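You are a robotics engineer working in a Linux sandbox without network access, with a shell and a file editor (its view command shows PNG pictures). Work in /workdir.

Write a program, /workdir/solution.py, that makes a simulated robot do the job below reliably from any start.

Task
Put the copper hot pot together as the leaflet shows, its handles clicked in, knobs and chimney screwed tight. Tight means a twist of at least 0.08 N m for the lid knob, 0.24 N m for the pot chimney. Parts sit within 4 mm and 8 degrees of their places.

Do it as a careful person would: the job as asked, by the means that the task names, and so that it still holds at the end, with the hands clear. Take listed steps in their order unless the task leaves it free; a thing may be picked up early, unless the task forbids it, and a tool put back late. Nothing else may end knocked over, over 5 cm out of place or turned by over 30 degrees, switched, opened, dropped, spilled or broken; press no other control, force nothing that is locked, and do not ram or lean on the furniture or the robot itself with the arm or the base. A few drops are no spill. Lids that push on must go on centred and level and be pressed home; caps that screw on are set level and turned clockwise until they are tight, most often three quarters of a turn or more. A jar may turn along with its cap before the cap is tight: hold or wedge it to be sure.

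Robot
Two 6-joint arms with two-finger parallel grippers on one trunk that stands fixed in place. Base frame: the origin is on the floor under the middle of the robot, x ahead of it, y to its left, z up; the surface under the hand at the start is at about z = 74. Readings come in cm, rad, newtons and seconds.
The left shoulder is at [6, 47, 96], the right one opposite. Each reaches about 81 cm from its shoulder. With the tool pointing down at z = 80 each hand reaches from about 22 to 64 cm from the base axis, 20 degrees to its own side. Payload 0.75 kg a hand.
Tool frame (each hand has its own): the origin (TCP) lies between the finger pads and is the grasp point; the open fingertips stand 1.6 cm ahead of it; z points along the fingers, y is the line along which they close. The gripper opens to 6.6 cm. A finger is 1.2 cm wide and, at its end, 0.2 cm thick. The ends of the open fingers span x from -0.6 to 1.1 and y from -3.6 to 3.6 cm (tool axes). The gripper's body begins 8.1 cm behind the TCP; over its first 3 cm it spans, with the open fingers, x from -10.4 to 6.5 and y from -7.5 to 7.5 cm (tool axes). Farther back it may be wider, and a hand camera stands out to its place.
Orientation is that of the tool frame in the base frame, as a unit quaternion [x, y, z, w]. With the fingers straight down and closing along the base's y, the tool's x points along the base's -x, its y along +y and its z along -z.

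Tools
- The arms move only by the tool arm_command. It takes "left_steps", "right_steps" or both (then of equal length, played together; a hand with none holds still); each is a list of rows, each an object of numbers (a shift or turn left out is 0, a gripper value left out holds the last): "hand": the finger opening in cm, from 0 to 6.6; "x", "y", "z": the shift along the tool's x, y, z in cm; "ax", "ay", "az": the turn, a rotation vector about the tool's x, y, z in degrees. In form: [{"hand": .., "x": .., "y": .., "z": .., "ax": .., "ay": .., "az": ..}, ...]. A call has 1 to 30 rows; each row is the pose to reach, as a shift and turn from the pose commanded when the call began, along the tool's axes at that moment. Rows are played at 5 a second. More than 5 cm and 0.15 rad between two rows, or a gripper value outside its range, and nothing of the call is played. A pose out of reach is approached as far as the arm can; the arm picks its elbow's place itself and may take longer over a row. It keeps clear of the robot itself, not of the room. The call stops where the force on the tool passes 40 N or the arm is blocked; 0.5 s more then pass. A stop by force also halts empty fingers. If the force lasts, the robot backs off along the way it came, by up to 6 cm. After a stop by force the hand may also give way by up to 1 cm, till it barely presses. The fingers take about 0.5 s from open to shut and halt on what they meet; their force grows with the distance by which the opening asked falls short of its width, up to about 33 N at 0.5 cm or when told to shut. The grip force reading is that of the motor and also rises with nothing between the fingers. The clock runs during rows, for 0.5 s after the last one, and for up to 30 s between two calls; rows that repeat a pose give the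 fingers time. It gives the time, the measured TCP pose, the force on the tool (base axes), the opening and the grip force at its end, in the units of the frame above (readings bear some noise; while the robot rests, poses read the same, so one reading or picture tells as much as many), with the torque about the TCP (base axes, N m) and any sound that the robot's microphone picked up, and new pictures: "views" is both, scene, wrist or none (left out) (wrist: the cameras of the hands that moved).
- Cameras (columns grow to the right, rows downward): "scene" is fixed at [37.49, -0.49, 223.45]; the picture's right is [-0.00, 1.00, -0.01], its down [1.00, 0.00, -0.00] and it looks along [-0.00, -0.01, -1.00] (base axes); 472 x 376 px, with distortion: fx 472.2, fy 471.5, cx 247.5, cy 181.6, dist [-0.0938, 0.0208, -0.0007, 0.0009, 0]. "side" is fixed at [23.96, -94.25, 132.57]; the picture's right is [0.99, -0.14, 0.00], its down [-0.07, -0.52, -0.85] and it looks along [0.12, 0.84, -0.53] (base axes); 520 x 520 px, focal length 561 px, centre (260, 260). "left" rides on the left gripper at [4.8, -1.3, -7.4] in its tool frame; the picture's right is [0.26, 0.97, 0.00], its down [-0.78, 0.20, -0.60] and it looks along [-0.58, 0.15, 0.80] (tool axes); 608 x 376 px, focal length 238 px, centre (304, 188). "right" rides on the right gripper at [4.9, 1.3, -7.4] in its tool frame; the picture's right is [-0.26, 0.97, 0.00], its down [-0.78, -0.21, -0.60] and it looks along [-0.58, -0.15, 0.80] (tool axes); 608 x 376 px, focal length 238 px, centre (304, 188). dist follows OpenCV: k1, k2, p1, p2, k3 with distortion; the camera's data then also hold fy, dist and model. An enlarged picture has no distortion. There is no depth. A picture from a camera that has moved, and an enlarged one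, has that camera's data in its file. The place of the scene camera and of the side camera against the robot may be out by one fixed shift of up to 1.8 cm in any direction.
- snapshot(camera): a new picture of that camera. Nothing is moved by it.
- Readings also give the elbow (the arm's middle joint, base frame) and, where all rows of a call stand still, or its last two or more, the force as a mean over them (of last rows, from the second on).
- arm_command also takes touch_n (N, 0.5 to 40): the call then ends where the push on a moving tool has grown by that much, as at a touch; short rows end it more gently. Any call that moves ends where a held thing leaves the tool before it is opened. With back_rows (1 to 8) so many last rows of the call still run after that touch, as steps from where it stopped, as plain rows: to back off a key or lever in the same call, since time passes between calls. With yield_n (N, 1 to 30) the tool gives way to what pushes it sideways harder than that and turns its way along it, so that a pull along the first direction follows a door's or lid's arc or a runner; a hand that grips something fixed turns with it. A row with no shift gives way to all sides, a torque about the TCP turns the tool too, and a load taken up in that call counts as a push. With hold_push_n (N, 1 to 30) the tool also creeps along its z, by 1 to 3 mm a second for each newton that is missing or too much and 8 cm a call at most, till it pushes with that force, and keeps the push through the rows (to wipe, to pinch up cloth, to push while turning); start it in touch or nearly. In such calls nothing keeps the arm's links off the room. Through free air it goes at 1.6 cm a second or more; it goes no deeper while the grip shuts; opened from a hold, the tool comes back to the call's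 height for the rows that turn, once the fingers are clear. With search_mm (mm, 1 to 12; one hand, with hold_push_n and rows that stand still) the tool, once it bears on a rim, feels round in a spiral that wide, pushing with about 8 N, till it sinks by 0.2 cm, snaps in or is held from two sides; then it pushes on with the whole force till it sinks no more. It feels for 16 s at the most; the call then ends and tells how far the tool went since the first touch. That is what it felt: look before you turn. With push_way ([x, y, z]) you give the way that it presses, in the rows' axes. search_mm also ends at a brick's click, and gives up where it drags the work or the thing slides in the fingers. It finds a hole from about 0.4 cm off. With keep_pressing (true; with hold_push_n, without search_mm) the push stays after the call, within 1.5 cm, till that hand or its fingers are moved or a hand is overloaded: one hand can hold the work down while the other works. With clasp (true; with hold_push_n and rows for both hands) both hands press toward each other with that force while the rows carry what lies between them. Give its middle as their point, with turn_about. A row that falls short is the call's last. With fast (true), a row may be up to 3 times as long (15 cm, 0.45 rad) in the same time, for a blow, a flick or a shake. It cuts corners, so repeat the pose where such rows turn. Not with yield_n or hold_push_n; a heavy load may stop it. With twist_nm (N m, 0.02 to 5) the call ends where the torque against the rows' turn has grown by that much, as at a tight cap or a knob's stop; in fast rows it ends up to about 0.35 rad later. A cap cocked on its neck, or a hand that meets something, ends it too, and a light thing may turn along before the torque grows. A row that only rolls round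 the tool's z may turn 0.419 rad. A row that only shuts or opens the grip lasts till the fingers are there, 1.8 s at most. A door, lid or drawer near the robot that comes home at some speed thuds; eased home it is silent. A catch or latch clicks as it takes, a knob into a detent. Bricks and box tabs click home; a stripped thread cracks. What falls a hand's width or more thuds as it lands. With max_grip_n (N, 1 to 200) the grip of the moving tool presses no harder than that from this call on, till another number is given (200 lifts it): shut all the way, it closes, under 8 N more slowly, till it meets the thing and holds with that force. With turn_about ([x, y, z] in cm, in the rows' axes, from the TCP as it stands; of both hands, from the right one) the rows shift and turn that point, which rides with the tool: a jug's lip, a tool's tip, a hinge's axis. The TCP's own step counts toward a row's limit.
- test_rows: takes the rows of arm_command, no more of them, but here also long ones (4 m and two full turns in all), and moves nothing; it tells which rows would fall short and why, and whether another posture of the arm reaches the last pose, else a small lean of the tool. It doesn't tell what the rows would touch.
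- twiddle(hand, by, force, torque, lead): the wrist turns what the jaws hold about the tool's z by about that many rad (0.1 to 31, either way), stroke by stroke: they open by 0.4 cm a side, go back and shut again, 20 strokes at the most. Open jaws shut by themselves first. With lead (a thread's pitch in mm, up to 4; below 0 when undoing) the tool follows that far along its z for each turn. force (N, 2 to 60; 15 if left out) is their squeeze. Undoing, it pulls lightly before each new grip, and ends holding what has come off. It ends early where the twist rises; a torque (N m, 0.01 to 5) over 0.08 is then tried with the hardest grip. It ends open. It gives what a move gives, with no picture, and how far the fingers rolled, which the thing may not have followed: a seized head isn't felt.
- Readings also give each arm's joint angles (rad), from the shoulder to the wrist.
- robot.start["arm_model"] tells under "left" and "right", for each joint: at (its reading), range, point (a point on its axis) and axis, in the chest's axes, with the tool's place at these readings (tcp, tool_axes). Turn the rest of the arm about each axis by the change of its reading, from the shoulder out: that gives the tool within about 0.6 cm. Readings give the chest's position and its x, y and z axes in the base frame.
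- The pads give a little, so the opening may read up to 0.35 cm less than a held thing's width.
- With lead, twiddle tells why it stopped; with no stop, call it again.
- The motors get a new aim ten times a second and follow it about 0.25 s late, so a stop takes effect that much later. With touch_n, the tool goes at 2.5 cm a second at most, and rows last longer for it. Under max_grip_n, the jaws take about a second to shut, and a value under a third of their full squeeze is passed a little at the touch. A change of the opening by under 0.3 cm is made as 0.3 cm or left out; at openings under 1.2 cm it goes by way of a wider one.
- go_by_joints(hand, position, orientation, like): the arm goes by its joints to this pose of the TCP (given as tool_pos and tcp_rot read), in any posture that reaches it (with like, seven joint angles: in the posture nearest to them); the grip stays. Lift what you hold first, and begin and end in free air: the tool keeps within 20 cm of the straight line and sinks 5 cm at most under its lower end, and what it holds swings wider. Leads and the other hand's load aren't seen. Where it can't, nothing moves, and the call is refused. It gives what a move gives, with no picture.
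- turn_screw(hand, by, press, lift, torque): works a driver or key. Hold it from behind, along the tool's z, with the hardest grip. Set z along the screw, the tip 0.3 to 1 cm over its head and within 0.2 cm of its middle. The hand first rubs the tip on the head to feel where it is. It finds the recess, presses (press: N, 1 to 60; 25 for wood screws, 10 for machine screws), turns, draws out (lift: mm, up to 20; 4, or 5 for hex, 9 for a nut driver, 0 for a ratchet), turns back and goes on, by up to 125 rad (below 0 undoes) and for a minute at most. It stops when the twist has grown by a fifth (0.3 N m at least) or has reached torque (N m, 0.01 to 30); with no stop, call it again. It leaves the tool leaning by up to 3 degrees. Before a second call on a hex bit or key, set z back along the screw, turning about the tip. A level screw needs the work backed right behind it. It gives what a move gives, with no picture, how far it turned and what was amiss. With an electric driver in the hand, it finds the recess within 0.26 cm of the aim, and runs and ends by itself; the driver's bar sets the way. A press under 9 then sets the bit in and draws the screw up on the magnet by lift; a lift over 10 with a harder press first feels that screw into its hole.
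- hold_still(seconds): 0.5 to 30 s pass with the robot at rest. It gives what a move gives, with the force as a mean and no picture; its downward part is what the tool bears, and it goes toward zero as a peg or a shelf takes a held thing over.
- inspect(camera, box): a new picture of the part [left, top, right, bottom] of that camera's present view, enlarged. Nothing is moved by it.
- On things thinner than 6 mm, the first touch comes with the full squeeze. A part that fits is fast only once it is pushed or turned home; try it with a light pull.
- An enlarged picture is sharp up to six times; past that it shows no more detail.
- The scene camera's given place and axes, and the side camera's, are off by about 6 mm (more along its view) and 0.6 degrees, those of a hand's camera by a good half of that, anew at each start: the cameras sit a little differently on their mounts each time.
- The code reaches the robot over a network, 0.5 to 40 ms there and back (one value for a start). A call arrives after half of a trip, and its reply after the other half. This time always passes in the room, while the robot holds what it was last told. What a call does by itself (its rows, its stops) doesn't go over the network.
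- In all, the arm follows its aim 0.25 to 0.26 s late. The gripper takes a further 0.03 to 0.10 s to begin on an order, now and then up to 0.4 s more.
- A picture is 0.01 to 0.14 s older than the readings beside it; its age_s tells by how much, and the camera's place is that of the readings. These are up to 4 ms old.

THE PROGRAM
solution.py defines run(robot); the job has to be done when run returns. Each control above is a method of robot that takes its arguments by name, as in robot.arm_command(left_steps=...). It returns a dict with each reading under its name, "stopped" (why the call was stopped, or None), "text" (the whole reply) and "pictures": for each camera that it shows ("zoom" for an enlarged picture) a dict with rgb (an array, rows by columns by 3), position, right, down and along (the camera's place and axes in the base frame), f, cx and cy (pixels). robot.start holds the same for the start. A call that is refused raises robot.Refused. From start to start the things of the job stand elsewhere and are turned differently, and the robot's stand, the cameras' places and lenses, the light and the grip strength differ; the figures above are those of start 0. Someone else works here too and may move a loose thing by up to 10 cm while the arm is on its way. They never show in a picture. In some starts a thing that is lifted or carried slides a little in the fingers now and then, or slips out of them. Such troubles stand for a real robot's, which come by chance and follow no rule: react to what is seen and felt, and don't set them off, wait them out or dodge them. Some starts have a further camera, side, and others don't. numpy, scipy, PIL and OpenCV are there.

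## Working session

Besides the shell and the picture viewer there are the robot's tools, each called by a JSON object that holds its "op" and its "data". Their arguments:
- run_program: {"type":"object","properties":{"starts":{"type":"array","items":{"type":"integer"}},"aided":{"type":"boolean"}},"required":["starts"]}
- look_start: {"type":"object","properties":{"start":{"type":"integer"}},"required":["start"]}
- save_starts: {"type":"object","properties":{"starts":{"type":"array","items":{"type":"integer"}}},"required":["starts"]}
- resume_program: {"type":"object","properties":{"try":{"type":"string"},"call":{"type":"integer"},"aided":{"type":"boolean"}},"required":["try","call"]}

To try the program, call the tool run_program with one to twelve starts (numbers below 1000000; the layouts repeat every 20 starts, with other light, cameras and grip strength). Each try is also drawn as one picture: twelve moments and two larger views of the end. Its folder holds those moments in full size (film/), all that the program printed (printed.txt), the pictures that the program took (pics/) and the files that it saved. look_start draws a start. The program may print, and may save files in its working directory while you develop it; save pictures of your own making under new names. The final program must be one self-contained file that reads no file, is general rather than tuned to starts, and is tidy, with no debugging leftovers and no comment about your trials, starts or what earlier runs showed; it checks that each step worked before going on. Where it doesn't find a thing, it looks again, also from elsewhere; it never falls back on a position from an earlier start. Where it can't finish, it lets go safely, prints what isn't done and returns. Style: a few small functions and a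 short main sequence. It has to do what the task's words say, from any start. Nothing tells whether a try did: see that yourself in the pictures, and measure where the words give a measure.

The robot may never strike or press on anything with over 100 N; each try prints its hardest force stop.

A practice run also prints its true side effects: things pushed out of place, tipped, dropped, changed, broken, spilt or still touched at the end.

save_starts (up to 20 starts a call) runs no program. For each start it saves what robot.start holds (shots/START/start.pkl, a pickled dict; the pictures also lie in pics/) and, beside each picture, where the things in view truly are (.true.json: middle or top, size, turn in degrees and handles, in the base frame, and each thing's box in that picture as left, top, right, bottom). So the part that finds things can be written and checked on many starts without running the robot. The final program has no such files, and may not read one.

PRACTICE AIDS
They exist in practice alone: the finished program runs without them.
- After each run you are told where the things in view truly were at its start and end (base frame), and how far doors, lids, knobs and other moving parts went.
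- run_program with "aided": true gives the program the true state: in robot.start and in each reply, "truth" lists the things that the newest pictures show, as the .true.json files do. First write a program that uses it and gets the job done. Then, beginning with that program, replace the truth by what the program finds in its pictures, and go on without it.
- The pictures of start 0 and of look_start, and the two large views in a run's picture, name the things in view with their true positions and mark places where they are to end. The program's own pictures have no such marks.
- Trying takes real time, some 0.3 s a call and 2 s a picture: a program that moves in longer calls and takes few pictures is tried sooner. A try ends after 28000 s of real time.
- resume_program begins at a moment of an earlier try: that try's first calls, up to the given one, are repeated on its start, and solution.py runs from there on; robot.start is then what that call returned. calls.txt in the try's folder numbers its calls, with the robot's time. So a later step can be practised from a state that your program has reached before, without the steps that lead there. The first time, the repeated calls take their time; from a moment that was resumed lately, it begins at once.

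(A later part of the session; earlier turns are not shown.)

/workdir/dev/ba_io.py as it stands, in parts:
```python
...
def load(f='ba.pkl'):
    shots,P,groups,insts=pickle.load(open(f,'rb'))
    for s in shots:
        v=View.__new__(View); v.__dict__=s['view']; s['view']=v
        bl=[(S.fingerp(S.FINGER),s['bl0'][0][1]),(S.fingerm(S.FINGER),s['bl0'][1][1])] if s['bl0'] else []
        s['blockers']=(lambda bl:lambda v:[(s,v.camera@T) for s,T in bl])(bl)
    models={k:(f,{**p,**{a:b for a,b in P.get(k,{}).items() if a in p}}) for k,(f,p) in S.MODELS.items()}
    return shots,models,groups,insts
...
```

```bash
cd /workdir && ls -la . dev runs && wc -l dev/*.py
```

```text
.:
total 44
drwxr-xr-x  7 agent agent 4096 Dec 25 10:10 .
drwxr-xr-x 22 root  root  4096 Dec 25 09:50 ..
drwxr-xr-x  2 agent agent 4096 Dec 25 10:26 dev
-rw-r--r--  1 agent agent  566 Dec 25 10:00 mont.py
drwxr-xr-x  2 agent agent 4096 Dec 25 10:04 pics
drwxr-xr-x  7 agent agent 4096 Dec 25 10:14 runs
drwxr-xr-x 22 agent agent 4096 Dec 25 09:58 shots
-rw-r--r--  1 agent agent 5043 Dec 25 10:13 solution.py
drwxr-xr-x  3 agent agent 4096 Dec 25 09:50 start0

dev:
total 1197704
drwxr-xr-x 2 agent agent      4096 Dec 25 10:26 .
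drwxr-xr-x 7 agent agent      4096 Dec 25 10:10 ..
-rw-r--r-- 1 agent agent      3728 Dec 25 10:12 a_geom.py
-rw-r--r-- 1 agent agent      3780 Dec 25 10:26 b_shapes.py
-rw-r--r-- 1 agent agent 439461159 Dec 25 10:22 ba.pkl
-rw-r--r-- 1 agent agent 393429055 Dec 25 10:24 ba2.pkl
-rw-r--r-- 1 agent agent 393428955 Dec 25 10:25 ba3.pkl
-rw-r--r-- 1 agent agent      1208 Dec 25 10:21 ba_io.py
-rw-r--r-- 1 agent agent      3785 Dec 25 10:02 base0.py
-rw-r--r-- 1 agent agent     10152 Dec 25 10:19 c_vision.py
-rw-r--r-- 1 agent agent      1217 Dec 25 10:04 kin0.py
-rw-r--r-- 1 agent agent      6773 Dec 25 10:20 mounts.pkl
-rw-r--r-- 1 agent agent      5724 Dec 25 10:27 o0.txt
-rw-r--r-- 1 agent agent      5724 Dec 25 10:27 o3.txt
-rw-r--r-- 1 agent agent      7101 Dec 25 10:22 shapes0.py
-rw-r--r-- 1 agent agent       527 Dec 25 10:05 show.py
-rw-r--r-- 1 agent agent       951 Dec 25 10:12 t1.py
-rw-r--r-- 1 agent agent      1080 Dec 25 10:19 t2.py
-rw-r--r-- 1 agent agent      1548 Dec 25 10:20 t3.py
-rw-r--r-- 1 agent agent      2676 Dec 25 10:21 t4.py
-rw-r--r-- 1 agent agent      1196 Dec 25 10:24 t5.py
-rw-r--r-- 1 agent agent      1142 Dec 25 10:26 t6.py
-rw-r--r-- 1 agent agent      4981 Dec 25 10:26 util.py

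runs:
total 28
drwxr-xr-x 7 agent agent 4096 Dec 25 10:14 .
drwxr-xr-x 7 agent agent 4096 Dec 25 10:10 ..
drwxr-xr-x 4 agent agent 4096 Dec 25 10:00 002_start1
drwxr-xr-x 4 agent agent 4096 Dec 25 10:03 003_start0
drwxr-xr-x 4 agent agent 4096 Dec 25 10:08 004_start0
drwxr-xr-x 4 agent agent 4096 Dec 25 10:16 005_start0
drwxr-xr-x 4 agent agent 4096 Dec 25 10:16 005_start3
  106 dev/a_geom.py
   53 dev/b_shapes.py
   20 dev/ba_io.py
   76 dev/base0.py
  184 dev/c_vision.py
   27 dev/kin0.py
   81 dev/shapes0.py
   12 dev/show.py
   15 dev/t1.py
   12 dev/t2.py
   26 dev/t3.py
   37 dev/t4.py
   17 dev/t5.py
   21 dev/t6.py
   82 dev/util.py
  769 total
```

```bash
cd /workdir/dev && cat a_geom.py b_shapes.py c_vision.py
```

```text
import cv2
import numpy as np
from scipy.spatial.transform import Rotation

inv, norm = np.linalg.inv, np.linalg.norm


# ---------------------------------------------------------------- poses (cm, degrees)

def pose(shift=(0, 0, 0), turn=(0, 0, 0)):
    T = np.eye(4)
    T[:3, :3] = Rotation.from_rotvec(np.radians(turn)).as_matrix()
    T[:3, 3] = shift
    return T


def at(x=0., y=0., z=0., yaw=0.):
    return pose((x, y, z), (0, 0, yaw))


def turn_of(T):
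    return np.degrees(Rotation.from_matrix(T[:3, :3]).as_rotvec())


def yaw_of(T):
    return np.degrees(np.arctan2(T[1, 0] - T[0, 1], T[0, 0] + T[1, 1]))


def tilt_of(T):
    return np.degrees(np.arccos(np.clip(T[2, 2], -1, 1)))


def wrap(angle, period=360.):
    return (angle + period / 2) % period - period / 2


def apply(T, points):
    return np.asarray(points, float) @ T[:3, :3].T + T[:3, 3]


# ---------------------------------------------------------------- meshes

def skin(rings, closed=True):
    """Triangles between successive rings of points."""
    m, n = rings.shape[:2]
    i, j = np.mgrid[:m - 1, :n if closed else n - 1].reshape(2, -1)
    a, b = i * n + j, i * n + (j + 1) % n
    return rings.reshape(-1, 3), np.r_[np.c_[a, b, b + n], np.c_[a, b + n, a + n]]


def lathe(profile, n=40, arc=None, spread=(0, 0)):
    """Turns (radius, height) points about z; spread pulls the quarters apart to a rounded rectangle."""
    angle = np.radians(np.linspace(*arc, n) if arc else (np.arange(n) + .5) * 360 / n)
    way = np.c_[np.cos(angle), np.sin(angle)]
    rings = [np.c_[max(r, 1e-3) * way + np.sign(way) * spread, np.full(n, z)] for r, z in profile]
    return skin(np.array(rings), closed=not arc)


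def loft(*outlines):
    """Closed body through convex outlines of equal length."""
    rings = np.array(outlines, float)
    ends = [1e-3 * ring + .999 * ring.mean(0) for ring in rings[[0, -1]]]
    return skin(np.array([ends[0], *rings, ends[1]]))


def plate(outline, y0, y1):
    return loft(*[[(x, y, z) for x, z in outline] for y in (y0, y1)])


def box(x0, x1, y0, y1, z0, z1):
    return plate([(x0, z0), (x1, z0), (x1, z1), (x0, z1)], y0, y1)


def wire(path, radius, n=20):
    """Round bar along a path of (x, z) points."""
    path = np.array([(x, 0, z) for x, z in path])
    along = np.gradient(path, np.r_[0, np.cumsum(norm(np.diff(path, axis=0), axis=1))], axis=0)
    side = np.cross(along / norm(along, axis=1, keepdims=True), (0, 1, 0))
    angle = np.arange(n)[:, None] * 2 * np.pi / n
    return loft(*(path[:, None] + radius * (side[:, None] * np.cos(angle) + np.sin(angle) * (0, 1, 0))))


def put(piece, T):
    return apply(T, piece[0]), piece[1]


class Shape:
    """A mesh with its edges; those that are creases or outlines show in pictures."""

    def __init__(self, *pieces):
        first = np.cumsum([0] + [len(v) for v, _ in pieces])
        self.points = np.vstack([v for v, _ in pieces])
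        self.faces = np.vstack([f + k for (_, f), k in zip(pieces, first)])
        a, b, c = self.points[self.faces.T]
        normal = np.cross(b - a, c - a)
        normal /= norm(normal, axis=1, keepdims=True) + 1e-15
        sides = np.sort(self.faces[:, [0, 1, 1, 2, 2, 0]].reshape(-1, 2), axis=1)
        self.edges, one = np.unique(sides, axis=0, return_index=True)
        other = len(sides) - 1 - np.unique(sides[::-1], axis=0, return_index=True)[1]
        self.normals = normal[one // 3], normal[other // 3]
        self.crease = (one == other) | ((self.normals[0] * self.normals[1]).sum(1) < .93)

    def lines(self, eye):
        sight = self.points[self.edges[:, 0]] - eye
        one, other = [(n * sight).sum(1) for n in self.normals]
        return self.edges[self.crease | (one * other < 0)]


# ---------------------------------------------------------------- the kit (each shape stands on z = 0)

def pot_shape():
    """The handles lie along x; the door faces -y."""
    pieces = [lathe([(0, 0), (7.98, 0), (7.98, .4), (0, .4)], 64),
              lathe([(5.38, .4), (5.38, 2.95)], arc=(-58, 238)),
              lathe([(5.38, 2.95), (5.38, 5.05), (7.58, 5.56), (9.64, 7.46), (9.94, 11.15), (10.35, 11.15),
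                     (10.35, 11.9), (10.09, 11.9), (10.09, 11.48), (9.59, 11.48), (9.19, 7.5), (7.65, 5.95),
                     (3.68, 5.95), (3.68, 13.03), (3.03, 13.03), (3.03, 14.5), (2.76, 14.5), (2.76, 8.38),
                     (2.14, 8.38), (2.14, 8.1)], 64)]
    socket = lathe([(.8, 9.6), (.8, 10.96), (.5, 10.96), (.38, 10.85), (.38, 9.6)], 24)
    for s in (1, -1):
        pieces += [box(s * 2.32, s * 2.57, -5.95, 3, .4, 1.1), box(s * 9.8, s * 12.25, -3.09, 3.09, 9.17, 9.6),
                   box(s * 9.14, s * 10.3, -.27, .27, 11.48, 12.38), *[put(socket, at(s * 11.43, y)) for y in (2.2, -2.2)]]
        ribs = box(3.6, 4.5, s * .19, s * .43, 5.95, 10.4), box(8.6, 9.5, s * .19, s * .43, 8, 10.47)
        pieces += [put(rib, at(yaw=yaw)) for rib in ribs for yaw in (45, 135, 225, 315)]
    return Shape(*pieces)


def finger_pieces(gap):
    """Blades and knuckles of the two fingers, in the tool's frame."""
    def slab(*levels):
        return loft(*[[(a, .168 - .101 * z, z), (b, .168 - .101 * z, z), (b, y, z), (a, y, z)] for a, b, y, z in levels])

    pieces = [slab((-.13, .85, .16, 1.6), (-2.47, 2.11, 3.03, -4.8)), slab((-2.47, 2.11, 3.03, -4.8), (-2, 2.3, 3, -7.4)),
              put(lathe([(0, .7), (1, .7), (1, 2.7), (0, 2.7)], 24), pose((1.82, 0, -5.03), (-90, 0, 0)))]
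    return [((v + (0, gap / 2, 0)) * (1, s, 1), f) for v, f in pieces for s in (1, -1)]


BEND = [(2.2, 0), (2.2, 1)] + [(.93 + 1.27 * np.cos(a), 3.98 + 1.27 * np.sin(a)) for a in np.linspace(0, np.pi / 2, 7)]
SHAPES = {
    "pot": pot_shape(),
    "tray": Shape(lathe([(1.4, 0), (1.4, .84), (1.15, .84), (.9, .4)], 32, spread=(15.54, 14.55))),
    "pan": Shape(put(lathe([(0, 0), (.55, 0), (.7, .15), (.7, 1.3), (.45, 1.3), (.45, .4)], 24, spread=(1.5, 3.71)), at(0, 3.59)),
                 box(-.75, .75, -8.08, -.8, .02, .22),
                 put(lathe([(.8, .22), (.8, 2.85), (.6, 3.05), (0, 3.05)], 24), at(0, -7.26))),
    "grate": Shape(lathe([(1.8, 0), (2.6, 0), (2.6, .43), (1.8, .43), (1.8, 0)]),
                   lathe([(.48, .43), (.48, 8.04), (.33, 8.19), (0, 8.19)], 24),
                   *[put(box(-1.82, 1.82, -.3, .3, 0, .43), at(yaw=yaw)) for yaw in (0, 60, 120)]),
    "charcoal": Shape(lathe([(0, 0), (2.05, 0), (2.05, 7.5), (0, 7.5)], 6), lathe([(.58, 7.5), (.58, 7.51)], 24)),
    "divider": Shape(plate([(-2.7, 0), (.7, 0), (2.7, 1.95), (2.7, 5.1), (-2.7, 5.1)], -.13, .13)),
    "handle": Shape(wire(BEND + [(-x, z) for x, z in BEND[::-1]], .39)),
    "lid": Shape(lathe([(9.96, 0), (9.96, .2), (5.53, 1.26), (3.9, 1.63), (3.21, 1.6), (3.21, 1.4), (9.96, 0)], arc=(-177.7, -2.3)),
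                 put(lathe([(1.01, .8), (1.01, 1.5), (.28, 1.5), (.28, 2.97), (.18, 3.07), (0, 3.07)], 24), at(0, -6.46))),
    "knob": Shape(lathe([(0, 0), (.98, 0), (.98, 1.05), (1.38, 1.45), (1.38, 2.22), (.9, 2.58), (0, 2.58)], 32)),
    "chimney": Shape(lathe([(3.2, 0), (3.68, 0), (3.68, .36), (3.45, .36), (3.43, 1.5), (2.53, 4.9), (2.53, 6.33),
                            (2.08, 6.33), (2.08, 7.35), (1.85, 7.35), (1.85, 5), (3.2, 1.5), (3.2, 0)])),
    "pipe": Shape(lathe([(2.28, 0), (2.53, 0), (2.53, 4.98), (2.28, 4.98), (2.28, 0)])),
    "cap": Shape(lathe([(0, 0), (2.03, 0), (2.03, .75), (2.78, .75), (2.78, .88), (1.19, 1.4), (.55, 1.47), (.55, 2),
                        (.88, 2.18), (.88, 3.17), (.59, 3.38), (0, 3.38)])),
}


# ---------------------------------------------------------------- fitting shapes to pictures

class View:
    """A picture, its camera's pose and its colour gradients."""

    def __init__(self, picture, camera):
        self.rgb, self.camera = np.ascontiguousarray(picture["rgb"], np.uint8), camera
        self.f, self.centre = picture["f"], np.array([picture["cx"], picture["cy"]]) - .5
        self.size = np.array(self.rgb.shape[1::-1])
        if "dist" in picture:
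            lens = [np.array([[self.f, 0, self.centre[0]], [0, fy, self.centre[1]], [0, 0, 1]])
                    for fy in (picture["fy"], self.f)]
            self.rgb = cv2.undistort(self.rgb, lens[0], np.array(picture["dist"], float), None, lens[1])
        light = cv2.GaussianBlur(np.log(self.rgb.astype(np.float32) + 25), (0, 0), 1.)
        self.dx, self.dy = [cv2.Sobel(light, cv2.CV_32F, *d, scale=1 / 8) for d in ((1, 0), (0, 1))]
        self.grain, self.fields = max(float(np.median(norm(self.dx, axis=2))), .002), {}

    def pixels(self, local):
        return self.f * local[..., :2] / np.maximum(local[..., 2:], .1) + self.centre

    def project(self, points):
        return self.pixels(apply(inv(self.camera), points))

    def on_level(self, pixels, z):
        ray = np.c_[(np.atleast_2d(pixels) - self.centre) / self.f, np.ones(len(np.atleast_2d(pixels)))]
        ray = ray @ self.camera[:3, :3].T
        return self.camera[:3, 3] + ray * ((z - self.camera[2, 3]) / ray[:, 2:])

    def hidden(self, points, things):
        """Which points lie behind a surface of the things."""
        local = apply(inv(self.camera), points)
        uv = self.pixels(local)
        covered = np.zeros(len(points), bool)
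        for shape, T in things if len(points) else ():
            corners = apply(inv(self.camera) @ T, shape.points)[shape.faces]
            corners = corners[(corners[..., 2].min(1) > .3) & (corners[..., 2].min(1) < local[:, 2].max())]
            flat = self.pixels(corners)
            low, high = flat.min(1), flat.max(1)
            near = np.flatnonzero(((low < uv.max(0)) & (high > uv.min(0))).all(1))
            i, k = np.nonzero((uv[:, :1] > low[near, 0]) & (uv[:, :1] < high[near, 0])
                              & (uv[:, 1:] > low[near, 1]) & (uv[:, 1:] < high[near, 1]))
            d = flat[near[k]] - uv[i, None]
            share = d[:, [1, 2, 0], 0] * d[:, [2, 0, 1], 1] - d[:, [1, 2, 0], 1] * d[:, [2, 0, 1], 0]
            share /= share.sum(1, keepdims=True) + 1e-12
            nearness = (share / corners[near[k], :, 2]).sum(1)
            covered[i[(share > 1e-6).all(1) & (nearness * (local[i, 2] - .06) > 1)]] = True
        return covered

    def marks(self, shape, T, things, spacing=5.):
        """Visible points along a shape's lines: the ends of their edges and how far along they lie."""
        lines = shape.lines(apply(inv(T), self.camera[:3, 3]))
        ends = apply(inv(self.camera) @ T, shape.points)[lines]
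        ahead = ends[..., 2].max(1) > 1
        lines, ends = lines[ahead], ends[ahead]
        length = np.minimum(norm(np.diff(self.pixels(ends), axis=1)[:, 0], axis=1), 3000)
        total = np.r_[0, np.cumsum(length)]
        places = np.arange(spacing / 2, total[-1], spacing)
        k = np.searchsorted(total, places) - 1
        t = ((places - total[k]) / length[k])[:, None]
        local = ends[k, 0] * (1 - t) + ends[k, 1] * t
        uv = self.pixels(local)
        keep = np.flatnonzero((local[:, 2] > 1) & (uv > 4).all(1) & (uv < self.size - 5).all(1))
        keep = keep[~self.hidden(apply(self.camera, local[keep]), things)]
        return lines[k[keep]], t[keep]

    def outline(self, shape, T, things, spacing=5.):
        """The same as points in the shape's frame, with their pixels and the lines' normals there."""
        lines, t = self.marks(shape, T, things, spacing)
        a, b = shape.points[lines.T]
        points = a + (b - a) * t
        uv = self.project(apply(T, points))
        along = self.project(apply(T, points + (b - a) * 1e-3)) - uv
        return points, uv, along[:, ::-1] * (-1, 1) / (norm(along, axis=1, keepdims=True) + 1e-12)

    def edges_across(self, uv, normal, reach):
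        """The clearest picture edges along each normal: their offsets and their strengths (0 to 1)."""
        steps = np.arange(-reach - 1, reach + 2)
        along = normal[:, ::-1] * (1, -1)
        gx = gy = 0
        for side in (-2, 0, 2):
            grid = ((uv + side * along)[:, None] + steps[:, None] * normal[:, None]).astype(np.float32)
            gx = gx + cv2.remap(self.dx, grid, None, cv2.INTER_LINEAR) / 3
            gy = gy + cv2.remap(self.dy, grid, None, cv2.INTER_LINEAR) / 3
        across, aslant = [norm(gx * w[:, :1, None] + gy * w[:, 1:, None], axis=2) for w in (normal, along)]
        before, here, after = across[:, :-2], across[:, 1:-1], across[:, 2:]
        height = np.where((here > before) & (here >= after), np.maximum(here - 2 * aslant[:, 1:-1], 0), 0)
        offset = steps[1:-1] + np.clip((after - before) / (2 * np.maximum(2 * here - before - after, 1e-9)), -.5, .5)
        best = np.argsort(-height, axis=1)[:, :2 + reach // 2]
        height = np.take_along_axis(height, best, 1) / self.grain
        return np.take_along_axis(offset, best, 1), height ** 2 / (height ** 2 + 9) * (height / (height + 6)) ** .5

    def agreement(self, uv, normal, blur):
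        """How well picture edges run through these pixels, square to these normals (up to 1)."""
        if blur not in self.fields:
            xx, yy, xy = (self.dx ** 2).sum(2), (self.dy ** 2).sum(2), (self.dx * self.dy).sum(2)
            field = np.dstack([xx - yy, 2 * xy]) / (xx + yy + (4 * self.grain) ** 2)[..., None]
            field = cv2.GaussianBlur(field, (0, 0), blur) * max(1., .7 * blur)
            field /= np.maximum(1, norm(field, axis=2, keepdims=True))
            self.fields[blur] = np.pad(field, ((1, 1), (1, 1), (0, 0)))
        u, v = np.moveaxis(np.clip(np.rint(uv + 1), 0, self.size + 1).astype(int), -1, 0)
        field = self.fields[blur][v, u]
        return field[..., 0] * (normal[..., 0] ** 2 - normal[..., 1] ** 2) + field[..., 1] * 2 * normal.prod(-1)

    def pull(self, points, normal):
        """Pixels that each point moves along its normal for a cm of shift along the world's axes."""
        local = apply(inv(self.camera), points)
        slope = np.c_[normal, -(normal * local[:, :2]).sum(1) / local[:, 2]] * self.f / local[:, 2:]
        return slope @ self.camera[:3, :3].T


def settle(J, offsets, strength, known, guess, widths):
    """Least squares in which each point takes the edges near it, more and more narrowly."""
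    x = np.zeros(J.shape[1])
    for width in widths:
        liking = strength * np.exp(-.5 * ((offsets - (J @ x)[:, None]) / width) ** 2)
        total = liking.sum(1) + 1e-9
        weight = total / (total + .25) / (4 * width) ** 2
        information = J.T @ (J * weight[:, None]) + known
        x = np.linalg.solve(information, J.T @ (weight * (liking * offsets).sum(1) / total) + known @ guess)
    return x, information, total / (total + .25)


def fit(views, things, blockers, frame, spread, reaches=(8, 4, 3), motion=np.eye(4)):
    """The rigid motion that lays the things on their pictures, the share of their lines found, and its doubt.

    It is expected to stay within spread (cm and degrees) along and about the axes of frame."""
    known = np.diag(np.asarray(spread, float) ** -2.)
    for reach in reaches:
        placed = [(shape, motion @ T) for shape, T in things]
        pivot, rows = motion @ frame, []
        for view in views:
            for shape, T in placed:
                points, uv, normal = view.outline(shape, T, placed + blockers)
                if len(points):
                    points = apply(T, points)
                    pull = view.pull(points, normal) @ pivot[:3, :3]
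                    J = np.c_[pull, np.radians(np.cross(apply(inv(pivot), points), pull))]
                    rows.append((J, *view.edges_across(uv, normal, reach)))
        if not rows:
            return motion, 0., np.asarray(spread, float)
        back = inv(pivot) @ frame
        x, information, found = settle(*map(np.vstack, zip(*rows)), known, np.r_[back[:3, 3], turn_of(back)],
                                       np.geomspace(reach / 2, max(.7, reach / 6), 12))
        motion = pivot @ pose(x[:3], x[3:]) @ inv(frame)
    return motion, found.mean(), np.sqrt(np.diag(inv(information)))


def seek(view, things, blockers, motions, blur=2., most=400):
    """How well the things' lines meet picture edges after each of the rigid motions."""
    points, tangents = [], []
    for shape, T in things:
        lines, t = view.marks(shape, T, things + blockers, 4.)
        a, b = apply(T, shape.points)[lines.T]
        points.append(a + (b - a) * t)
        tangents.append((b - a) / norm(b - a, axis=1, keepdims=True))
    points, tangents = np.vstack(points), np.vstack(tangents)
    if len(points) < 8:
        return np.zeros(len(motions))
    points, tangents = [p[::len(p) // most + 1].astype(np.float32) for p in (points, tangents)]
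    scores = []
    for batch in np.array_split((inv(view.camera) @ np.array(motions)).astype(np.float32), len(motions) // 500 + 1):
        turn = batch[:, :3, :3].transpose(0, 2, 1)
        local = points @ turn + batch[:, None, :3, 3]
        uv = view.pixels(local)
        along = view.pixels(local + .05 * tangents @ turn) - uv
        normal = along[..., ::-1] * (-1, 1) / (norm(along, axis=2, keepdims=True) + 1e-9)
        scores.append(view.agreement(uv, normal, blur).mean(1))
    return np.concatenate(scores)


def lattice(frame, *axes):
    """All motions with these shifts and turns along and about the axes of frame."""
    grid = np.stack(np.meshgrid(*axes, indexing="ij"), -1).reshape(-1, 6)
    motions = np.tile(np.eye(4), (len(grid), 1, 1))
    motions[:, :3, :3] = Rotation.from_rotvec(np.radians(grid[:, 3:])).as_matrix()
    motions[:, :3, 3] = grid[:, :3]
    return frame @ motions @ inv(frame)


def span(half, step):
    n = int(np.ceil(half / step))
    return np.arange(-n, n + 1) * step
```

```bash
cd /workdir/dev && cat util.py kin0.py base0.py show.py
```

```text
import sys,pickle,json
sys.path[:0]=['/workdir/dev','/workdir']
from a_geom import *
exec(open('/workdir/dev/c_vision.py').read())
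from PIL import Image, ImageDraw
from mont import mont
np.set_printoptions(precision=2,suppress=True,linewidth=170)
def cam_of(p):
    T=np.eye(4); T[:3,:3]=Rotation.from_matrix(np.c_[p['right'],p['down'],p['along']]).as_matrix(); T[:3,3]=p['position']; return T
def overlay(v,things,scale=2,occ=(),spacing=3,text='',gamma=.7):
    im=cv2.resize((255*(v.rgb/255.)**gamma).astype(np.uint8),None,fx=scale,fy=scale,interpolation=cv2.INTER_CUBIC)
    for sh,T in things:
        _,uv,n=v.outline(sh,T,list(things)+list(occ),spacing)
        for u in uv: cv2.circle(im,tuple(np.round(((u+.5)*scale-.5)*16).astype(int)),10,(0,255,255),-1,cv2.LINE_AA,4)
    cv2.putText(im,str(text),(4,16),0,.5,(255,255,0),1)
    return Image.fromarray(im)
def tool_of(r,h):
    T=np.eye(4); T[:3,:3]=Rotation.from_quat(r[h+'_tcp_rot']).as_matrix(); T[:3,3]=r[h+'_tool_pos']; return T
def bundle(shots,models,groups,insts,free,rounds,verbose=True,spacing=4):
    """shots: dict(view, cam0, group, things=[(model, inst or None, T)], blockers=callable or list)
    groups: name -> dict(D=4x4 (camera = cam0 @ D), spread); insts: name -> dict(D, spread)
    models: name -> (fn, params); free: {model: [param names]}"""
    idx={};n=0
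    for k in groups: idx['g',k]=n;n+=6
    for k in insts: idx['i',k]=n;n+=6
    for m in free:
        for k in free[m]: idx[m,k]=n;n+=1
    p0={m:dict(models[m][1]) for m in free}
    for reach in rounds:
        sh={m:f(p) for m,(f,p) in models.items()}
        dP={m:{k:(models[m][0]({**models[m][1],k:models[m][1][k]+1e-3}).points-sh[m].points)/1e-3 for k in free[m]} for m in free}
        rows=[];own=[]
        for si,s in enumerate(shots):
            v=s['view']; v.camera=s['cam0']@groups[s['group']]['D']
            pl=[(sh[m],T@insts[i]['D'] if i else T) for m,i,T in s['things']]
            s['placed']=pl; bl=s['blockers'](v) if s.get('blockers') else []; s['bl']=bl
            for (m,i,_),(shape,T) in zip(s['things'],pl):
                lines,t=v.marks(shape,T,pl+bl,spacing)
                if s.get('keep') and len(t):
                    k=s['keep'](m,shape.points[lines[:,0]]*(1-t)+shape.points[lines[:,1]]*t); lines,t=lines[k],t[k]
                if not len(t): continue
                a,b=shape.points[lines.T]; pts=a+(b-a)*t; W=apply(T,pts); uv=v.project(W)
                al=v.project(apply(T,pts+(b-a)*1e-3))-uv; nr=al[:,::-1]*(-1,1)/(norm(al,axis=1,keepdims=True)+1e-12)
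                pull=v.pull(W,nr); J=np.zeros((len(t),n))
                pc=pull@v.camera[:3,:3]; g=idx['g',s['group']]
                J[:,g:g+6]=-np.c_[pc,np.radians(np.cross(apply(inv(v.camera),W),pc))]
                po=pull@T[:3,:3]
                if i: g=idx['i',i]; J[:,g:g+6]=np.c_[po,np.radians(np.cross(pts,po))]
                for k in free.get(m,()):
                    d=dP[m][k]; J[:,idx[m,k]]=((d[lines[:,0]]*(1-t)+d[lines[:,1]]*t)*po).sum(1)
                rows.append((J,*v.edges_across(uv,nr,reach))); own+= [si]*len(t)
        known=np.zeros(n);guess=np.zeros(n)
        for tag,G in(('g',groups),('i',insts)):
            for k,g in G.items():
                j=idx[tag,k]; known[j:j+6]=np.array(g['spread'],float)**-2.; B=inv(g['D']); guess[j:j+6]=np.r_[B[:3,3],turn_of(B)]
        for m in free:
            for k in free[m]: known[idx[m,k]]=1/.25**2; guess[idx[m,k]]=p0[m][k]-models[m][1][k]
        x,info,found=settle(*map(np.vstack,zip(*rows)),np.diag(known),guess,np.geomspace(reach/2,max(.7,reach/6),10))
        for tag,G in(('g',groups),('i',insts)):
            for k,g in G.items(): j=idx[tag,k]; g['D']=g['D']@pose(x[j:j+3],x[j+3:j+6])
        for m in free:
            for k in free[m]: models[m][1][k]+=x[idx[m,k]]
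        own=np.array(own)
        if verbose: print('reach',reach,'found %.3f'%found.mean(),len(found))
    for si,s in enumerate(shots): s['found']=found[own==si].mean() if (own==si).any() else 0; s['view'].camera=s['cam0']@groups[s['group']]['D']
    sd=np.sqrt(np.diag(inv(info)))
    if verbose:
        for m in free: print(m,' '.join(f"{k}={models[m][1][k]:.3f}"+(f"(±{sd[idx[m,k]]:.2f})" if sd[idx[m,k]]>.04 else '') for k in free[m]))
exec(open('/workdir/dev/b_shapes.py').read())
NAMES={'copper hot pot':'pot','ash pan':'pan','fire grate':'grate','charcoal stick':'charcoal','broth divider':'divider','half lid':'lid','draught pipe':'pipe','damper cap':'cap','loop handle':'handle','lid knob':'knob','pot chimney':'chimney'}
def truth_things(s):
    import glob
    seen={}
    for f in glob.glob(f'/workdir/shots/{s%20}/pics/*.true.json'):
        for t in json.load(open(f))['things']: seen[t['name'],tuple(t['centre'])]=t
    out=[]
    for k in sorted(seen):
        t=seen[k]; n=NAMES[t['name']]; T=at(*t['centre'][:2],t['foot_top_z'][0],t['yaw'])
        if n=='lid': T=T@at(0,5.02)
        if n=='handle': T=T@at(yaw=90)
        out.append((n,T))
    return out
import numpy as np, pickle
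from scipy.spatial.transform import Rotation as Rot
IDX=[0,1,3,4,5,6]
class Kin:
    def __init__(s, start, h):
        m=start['arm_model'][h]
        s.at=np.array(m['at'])[IDX]; s.pt=np.array(m['point'])[IDX]+start['chest position']; s.ax=np.array(m['axis'])[IDX]
        s.ax/=np.linalg.norm(s.ax,axis=1)[:,None]
        s.T0=np.eye(4); s.T0[:3,3]=np.array(m['tcp'])+start['chest position']; s.T0[:3,:3]=Rot.from_matrix(np.array(m['tool_axes']).T).as_matrix()
    def fk(s,q,jac=False):
        T=np.eye(4); A=[];P=[]
        for a,p,d in zip(s.ax,s.pt,q-s.at):
            A.append(T[:3,:3]@a); P.append(T[:3,:3]@p+T[:3,3])
            E=np.eye(4); E[:3,:3]=Rot.from_rotvec(a*d).as_matrix(); E[:3,3]=p-E[:3,:3]@p
            T=T@E
        T=T@s.T0
        if not jac: return T
        A=np.array(A);P=np.array(P)
        return T,np.r_[np.cross(A,T[:3,3]-P).T,A.T]
    def ik(s,T,q):
        q=np.array(q,float)
        for i in range(30):
            F,J=s.fk(q,True)
            e=np.r_[T[:3,3]-F[:3,3],Rot.from_matrix(T[:3,:3]@F[:3,:3].T).as_rotvec()]
            d=np.linalg.solve(J,e); q+=d*min(1,.3/max(1e-9,abs(d).max()))
            if abs(d).max()<1e-7:break
        return q
import time, pickle, os, sys
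import numpy as np
from PIL import Image
from scipy.spatial.transform import Rotation as Rot
np.set_printoptions(precision=2, suppress=True, linewidth=160)
DOWN = np.diag([-1., 1., -1.])
def pose(R, p):
    T = np.eye(4); T[:3,:3] = R; T[:3,3] = p; return T
def rot(v): return Rot.from_rotvec(np.radians(v)).as_matrix()
def down(p, yaw=0, pitch=0):
    return pose(rot([0,0,yaw]) @ rot([0,-pitch,0]) @ DOWN, p)
inv = np.linalg.inv
LOG = []
class Bot:
    def __init__(s, robot):
        s.r = robot; s.last = robot.start
        s.cmd = {h: s.read(h) for h in ('left','right')}
    def read(s, h):
        return pose(Rot.from_quat(s.last[h+'_tcp_rot']).as_matrix(), s.last[h+'_tool_pos'])
    def call(s, name, tag='', **k):
        t0 = time.time()
        r = getattr(s.r, name)(**k)
        if 'left_tool_pos' in r: s.last = r
        LOG.append(dict(name=name, tag=tag, args=k, reply=r, cmd={h: T.copy() for h, T in s.cmd.items()}, dt=time.time()-t0))
        return r
    def joints(s, h, T):
        s.cmd[h] = T
        return s.call('go_by_joints', hand=h, position=list(T[:3,3]), orientation=list(Rot.from_matrix(T[:3,:3]).as_quat()))
    def move(s, h, T, step=3., ang=7., hand=None, tag='', rest=0, **k):
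        while True:
            D = inv(s.cmd[h]) @ T
            v = Rot.from_matrix(D[:3,:3]).as_rotvec(degrees=True); p = D[:3,3]
            n = max(1, int(np.ceil(max(np.linalg.norm(p)/step, np.linalg.norm(v)/ang))))
            m = min(n, 30-rest)
            rows = [dict(zip(('x','y','z','ax','ay','az'), map(float, np.r_[p, v]*(i+1)/n))) for i in range(m)]
            rows += [dict(rows[-1]) for _ in range(rest)]
            if hand is not None:
                for r in rows: r['hand'] = hand
            s.cmd[h] = s.cmd[h] @ pose(rot(v*m/n), p*m/n)
            r = s.call('arm_command', tag=tag, **{h+'_steps': rows}, **k)
            if r['stopped']: print('stopped', tag, r['stopped'])
            if m == n or r['stopped']: return r
    def zoom(s, cam, P, size, tag=''):
        c = s.camera(cam)
        d = np.array(P) - c['position']
        x, y, z = d @ c['right'], d @ c['down'], d @ c['along']
        x, y = x/z, y/z
        if 'dist' in c:
            r2 = x*x+y*y; k = 1+c['dist'][0]*r2+c['dist'][1]*r2*r2; x, y = x*k, y*k
        u, v = c['cx']+c['f']*x, c['cy']+c['f']*y
        H, W = c['rgb'].shape[:2]
        hh = min(H/2, max(H/12, c['f']*size/2/z)); hw = hh*W/H
        u = np.clip(u, hw, W-hw); v = np.clip(v, hh, H-hh)
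        r = s.call('inspect', tag=tag, camera=cam, box=[int(round(a)) for a in (u-hw, v-hh, u+hw, v+hh)])
        return r['pictures']['zoom']
    def camera(s, cam):
        c = dict(s.r.start['pictures'][cam])
        if cam in ('left','right'):
            T0 = pose(Rot.from_quat(s.r.start[cam+'_tcp_rot']).as_matrix(), s.r.start[cam+'_tool_pos'])
            C = s.read(cam) @ inv(T0) @ pose(np.c_[c['right'], c['down'], c['along']], c['position'])
            c.update(right=C[:3,0], down=C[:3,1], along=C[:3,2], position=C[:3,3])
        return c
    def snap(s, cam, tag=''):
        return s.call('snapshot', tag=tag, camera=cam)['pictures'][cam]
    def aim(s, h, P, dist, az, el):
        """tool pose whose camera looks at P from dist, azimuth az (direction of view), el below the horizon"""
        T = down([0,0,0], az + (-15 if h=='left' else 15), 53.5-el)
        c = s.r.start['pictures'][h]
        T0 = pose(Rot.from_quat(s.r.start[h+'_tcp_rot']).as_matrix(), s.r.start[h+'_tool_pos'])
        M = inv(T0) @ pose(np.c_[c['right'], c['down'], c['along']], c['position'])
        C = T @ M
        d = C[:3,2]*np.cos(.42) - C[:3,1]*np.sin(.42)
        T[:3,3] = np.array(P) - d*dist - C[:3,3]
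        return T
def dump():
    pickle.dump(LOG, open('log.pkl','wb'))
import sys,pickle
sys.path.insert(0,'/workdir')
from PIL import Image, ImageDraw
from mont import mont
L=pickle.load(open(sys.argv[1]+'/log.pkl','rb'))
sel=sys.argv[2]
ims=[]
for i,l in enumerate(L):
    for c,p in l['reply'].get('pictures',{}).items():
        if sel=='all' or l['tag'] in sel.split(',') or str(i) in sel.split(','):
            im=Image.fromarray(p['rgb']); ImageDraw.Draw(im).text((3,3),f"{i} {l['tag']}",fill=(255,255,0)); ims.append(im)
mont(ims,'/workdir/pics/m.png',int(sys.argv[3]),float(sys.argv[4]))
```

```bash
cd /workdir && rm -f dev/ba.pkl dev/ba2.pkl dev/ba3.pkl && ls start0/pics shots/0 shots/0/pics runs/005_start0 && cat runs/005_start0/calls.txt | head -20 && python3 -c "
import pickle
s=pickle.load(open('shots/0/start.pkl','rb'))
for k,v in s.items():
    if k=='pictures':
        for c,p in v.items(): print(c,{a:(b if a!='rgb' else b.shape) for a,b in p.items()})
    else: print(k,v)
"; nproc; free -g; df -h /workdir
```

```text
runs/005_start0:
calls.txt
film
film.png
log.pkl
pics
printed.txt
solution.py

shots/0:
pics
start.pkl

shots/0/pics:
000_left.json
000_left.png
000_left.true.json
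000_right.json
000_right.png
000_right.true.json
000_scene.json
000_scene.png
000_scene.true.json
000_side.json
000_side.png
000_side.true.json

start0/pics:
000_left.json
000_left.png
000_right.json
000_right.png
000_scene.json
000_scene.png
000_side.json
000_side.png
1 1.9 s go_by_joints
2 3.0 s go_by_joints
3 4.5 s arm_command
4 5.2 s arm_command
5 6.8 s hold_still
6 6.8 s snapshot
7 8.3 s hold_still
8 8.3 s snapshot
9 9.0 s arm_command
10 9.8 s arm_command
11 10.5 s arm_command
12 11.2 s arm_command
13 12.0 s arm_command
14 12.7 s arm_command
15 13.4 s arm_command
16 14.2 s arm_command
17 14.9 s arm_command
18 15.6 s arm_command
19 16.4 s arm_command
20 17.1 s arm_command
stopped None
text t: 0.0
left_tool_pos: [27.1, 10.41, 107.32]
left_tcp_rot: [0.0, 1.0, 0.005, -0.003]
left_ft_force: [-0.2, 0.3, 1.4]
left_torque: [0.02, 0.04, -0.01]
left_finger_gap: 6.6
left_finger_force: 0.0
left_joint angles: [1.047, 0.232, 0.0, 1.223, 0.0, 1.7, 1.047]
left_elbow: [12.3, 36.02, 123.81]
right_tool_pos: [32.59, -13.78, 101.06]
right_tcp_rot: [-0.002, 1.0, -0.004, -0.003]
right_ft_force: [-1.6, 0.5, -0.4]
right_torque: [-0.07, 0.0, -0.03]
right_finger_gap: 6.6
right_finger_force: 0.0
right_joint angles: [0.895, 0.237, 0.0, 1.424, 0.0, 1.489, 0.892]
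right_elbow: [14.12, -37.01, 123.7]
chest position: [0.0, 0.03, 95.99]
chest axes: [[1.0, 0.0004, 0.0], [-0.0004, 1.0, 0.0], [0.0, 0.0, 1.0]]
t 0.0
left_tool_pos [27.1, 10.41, 107.32]
left_tcp_rot [0.0, 1.0, 0.005, -0.003]
left_ft_force [-0.2, 0.3, 1.4]
left_torque [0.02, 0.04, -0.01]
left_finger_gap 6.6
left_finger_force 0.0
left_joint angles [1.047, 0.232, 0.0, 1.223, 0.0, 1.7, 1.047]
left_elbow [12.3, 36.02, 123.81]
right_tool_pos [32.59, -13.78, 101.06]
right_tcp_rot [-0.002, 1.0, -0.004, -0.003]
right_ft_force [-1.6, 0.5, -0.4]
right_torque [-0.07, 0.0, -0.03]
right_finger_gap 6.6
right_finger_force 0.0
right_joint angles [0.895, 0.237, 0.0, 1.424, 0.0, 1.489, 0.892]
right_elbow [14.12, -37.01, 123.7]
chest position [0.0, 0.03, 95.99]
chest axes [[1.0, 0.0004, 0.0], [-0.0004, 1.0, 0.0], [0.0, 0.0, 1.0]]
scene {'position': array([ 37.49,  -0.49, 223.45]), 'right': array([-4.0e-04,  1.0e+00, -5.9e-03]), 'down': array([ 1.0e+00,  4.0e-04, -1.2e-03]), 'along': array([-0.0012, -0.0059, -1.    ]), 'f': 472.2, 'cx': 247.5, 'cy': 181.6, 'fy': 471.5, 'dist': array([-0.0938,  0.0208, -0.0007,  0.0009,  0.    ]), 'model': 'radial', 'age_s': 0.047, 'rgb': (376, 472, 3)}
right {'position': array([ 27.81, -12.52, 108.44]), 'right': array([ 0.2522,  0.9676, -0.0066]), 'down': array([ 0.7793, -0.1991,  0.5943]), 'along': array([ 0.5737, -0.1551, -0.8043]), 'f': 237.5, 'cx': 304.0, 'cy': 188.0, 'age_s': 0.05, 'rgb': (376, 608, 3)}
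left {'position': array([ 22.37,   9.02, 114.68]), 'right': array([-0.2567,  0.9664,  0.014 ]), 'down': array([0.7787, 0.1982, 0.5953]), 'along': array([ 0.5726,  0.1637, -0.8034]), 'f': 237.5, 'cx': 304.0, 'cy': 188.0, 'age_s': 0.049, 'rgb': (376, 608, 3)}
side {'position': array([ 23.96, -94.25, 132.57]), 'right': array([ 0.9907, -0.136 ,  0.    ]), 'down': array([-0.0717, -0.5225, -0.8496]), 'along': array([ 0.1155,  0.8417, -0.5274]), 'f': 561.1, 'cx': 260.0, 'cy': 260.0, 'age_s': 0.022, 'rgb': (520, 520, 3)}
arm_model {'left': {'at': [1.04772, 0.23248, 0.0, 1.22278, 0.00017, 1.6996, 1.0465], 'range': [[-3.05433, 3.05433], [-1.81514, 1.22173], [0.0, 0.0], [0.03491, 3.10669], [-3.05433, 3.05433], [-1.8326, 2.19911], [-3.05433, 3.05433]], 'point': [[6.0, 47.0, -4.8], [6.0, 47.0, 0.0], [6.0, 47.0, 0.0], [12.35, 35.99, 27.82], [22.27, 18.78, 30.13], [27.23, 10.17, 31.28], [27.16, 10.29, 20.81]], 'axis': [[0.0, 0.0, -1.0], [0.8663, 0.4995, 0.0], [0.0, 0.0, 0.0], [0.8663, 0.4995, 0.0], [-0.4962, 0.8605, -0.1153], [0.8663, 0.4995, -0.0002], [0.0067, -0.0113, 0.9999]], 'slides': [False, False, False, False, False, False, False], 'tcp': [27.11, 10.4, 11.31], 'tool_axes': [[-1.0, 0.0004, 0.0059], [0.0005, 0.9999, 0.0113], [-0.0059, 0.0113, -0.9999]]}, 'right': {'at': [0.89553, 0.23806, 0.0, 1.42367, 0.00017, 1.48929, 0.89169], 'range': [[-3.05433, 3.05433], [-1.81514, 1.22173], [0.0, 0.0], [0.03491, 3.10669], [-3.05433, 3.05433], [-1.8326, 2.19911], [-3.05433, 3.05433]], 'point': [[6.0, -47.0, -4.81], [6.0, -47.0, 0.0], [6.0, -47.0, 0.0], [14.04, -36.96, 27.75], [26.49, -21.41, 25.93], [32.71, -13.64, 25.02], [32.65, -13.72, 14.55]], 'axis': [[0.0, 0.0, 1.0], [-0.7806, 0.625, 0.0], [0.0, 0.0, 0.0], [-0.7806, 0.625, 0.0], [0.6225, 0.7774, -0.091], [-0.7806, 0.6251, 0.0001], [-0.0061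, -0.0073, -1.0]], 'slides': [False, False, False, False, False, False, False], 'tcp': [32.6, -13.78, 5.05], 'tool_axes': [[-1.0, -0.003, 0.0053], [-0.0031, 1.0, -0.0073], [-0.0053, -0.0073, -1.0]]}}
2
               total        used        free      shared  buff/cache   available
Mem:               3           0           3           0           0           3
Swap:              0           0           0
Filesystem      Size  Used Avail Use% Mounted on
/dev/vda        252G  1.7G   80G   3% /
```

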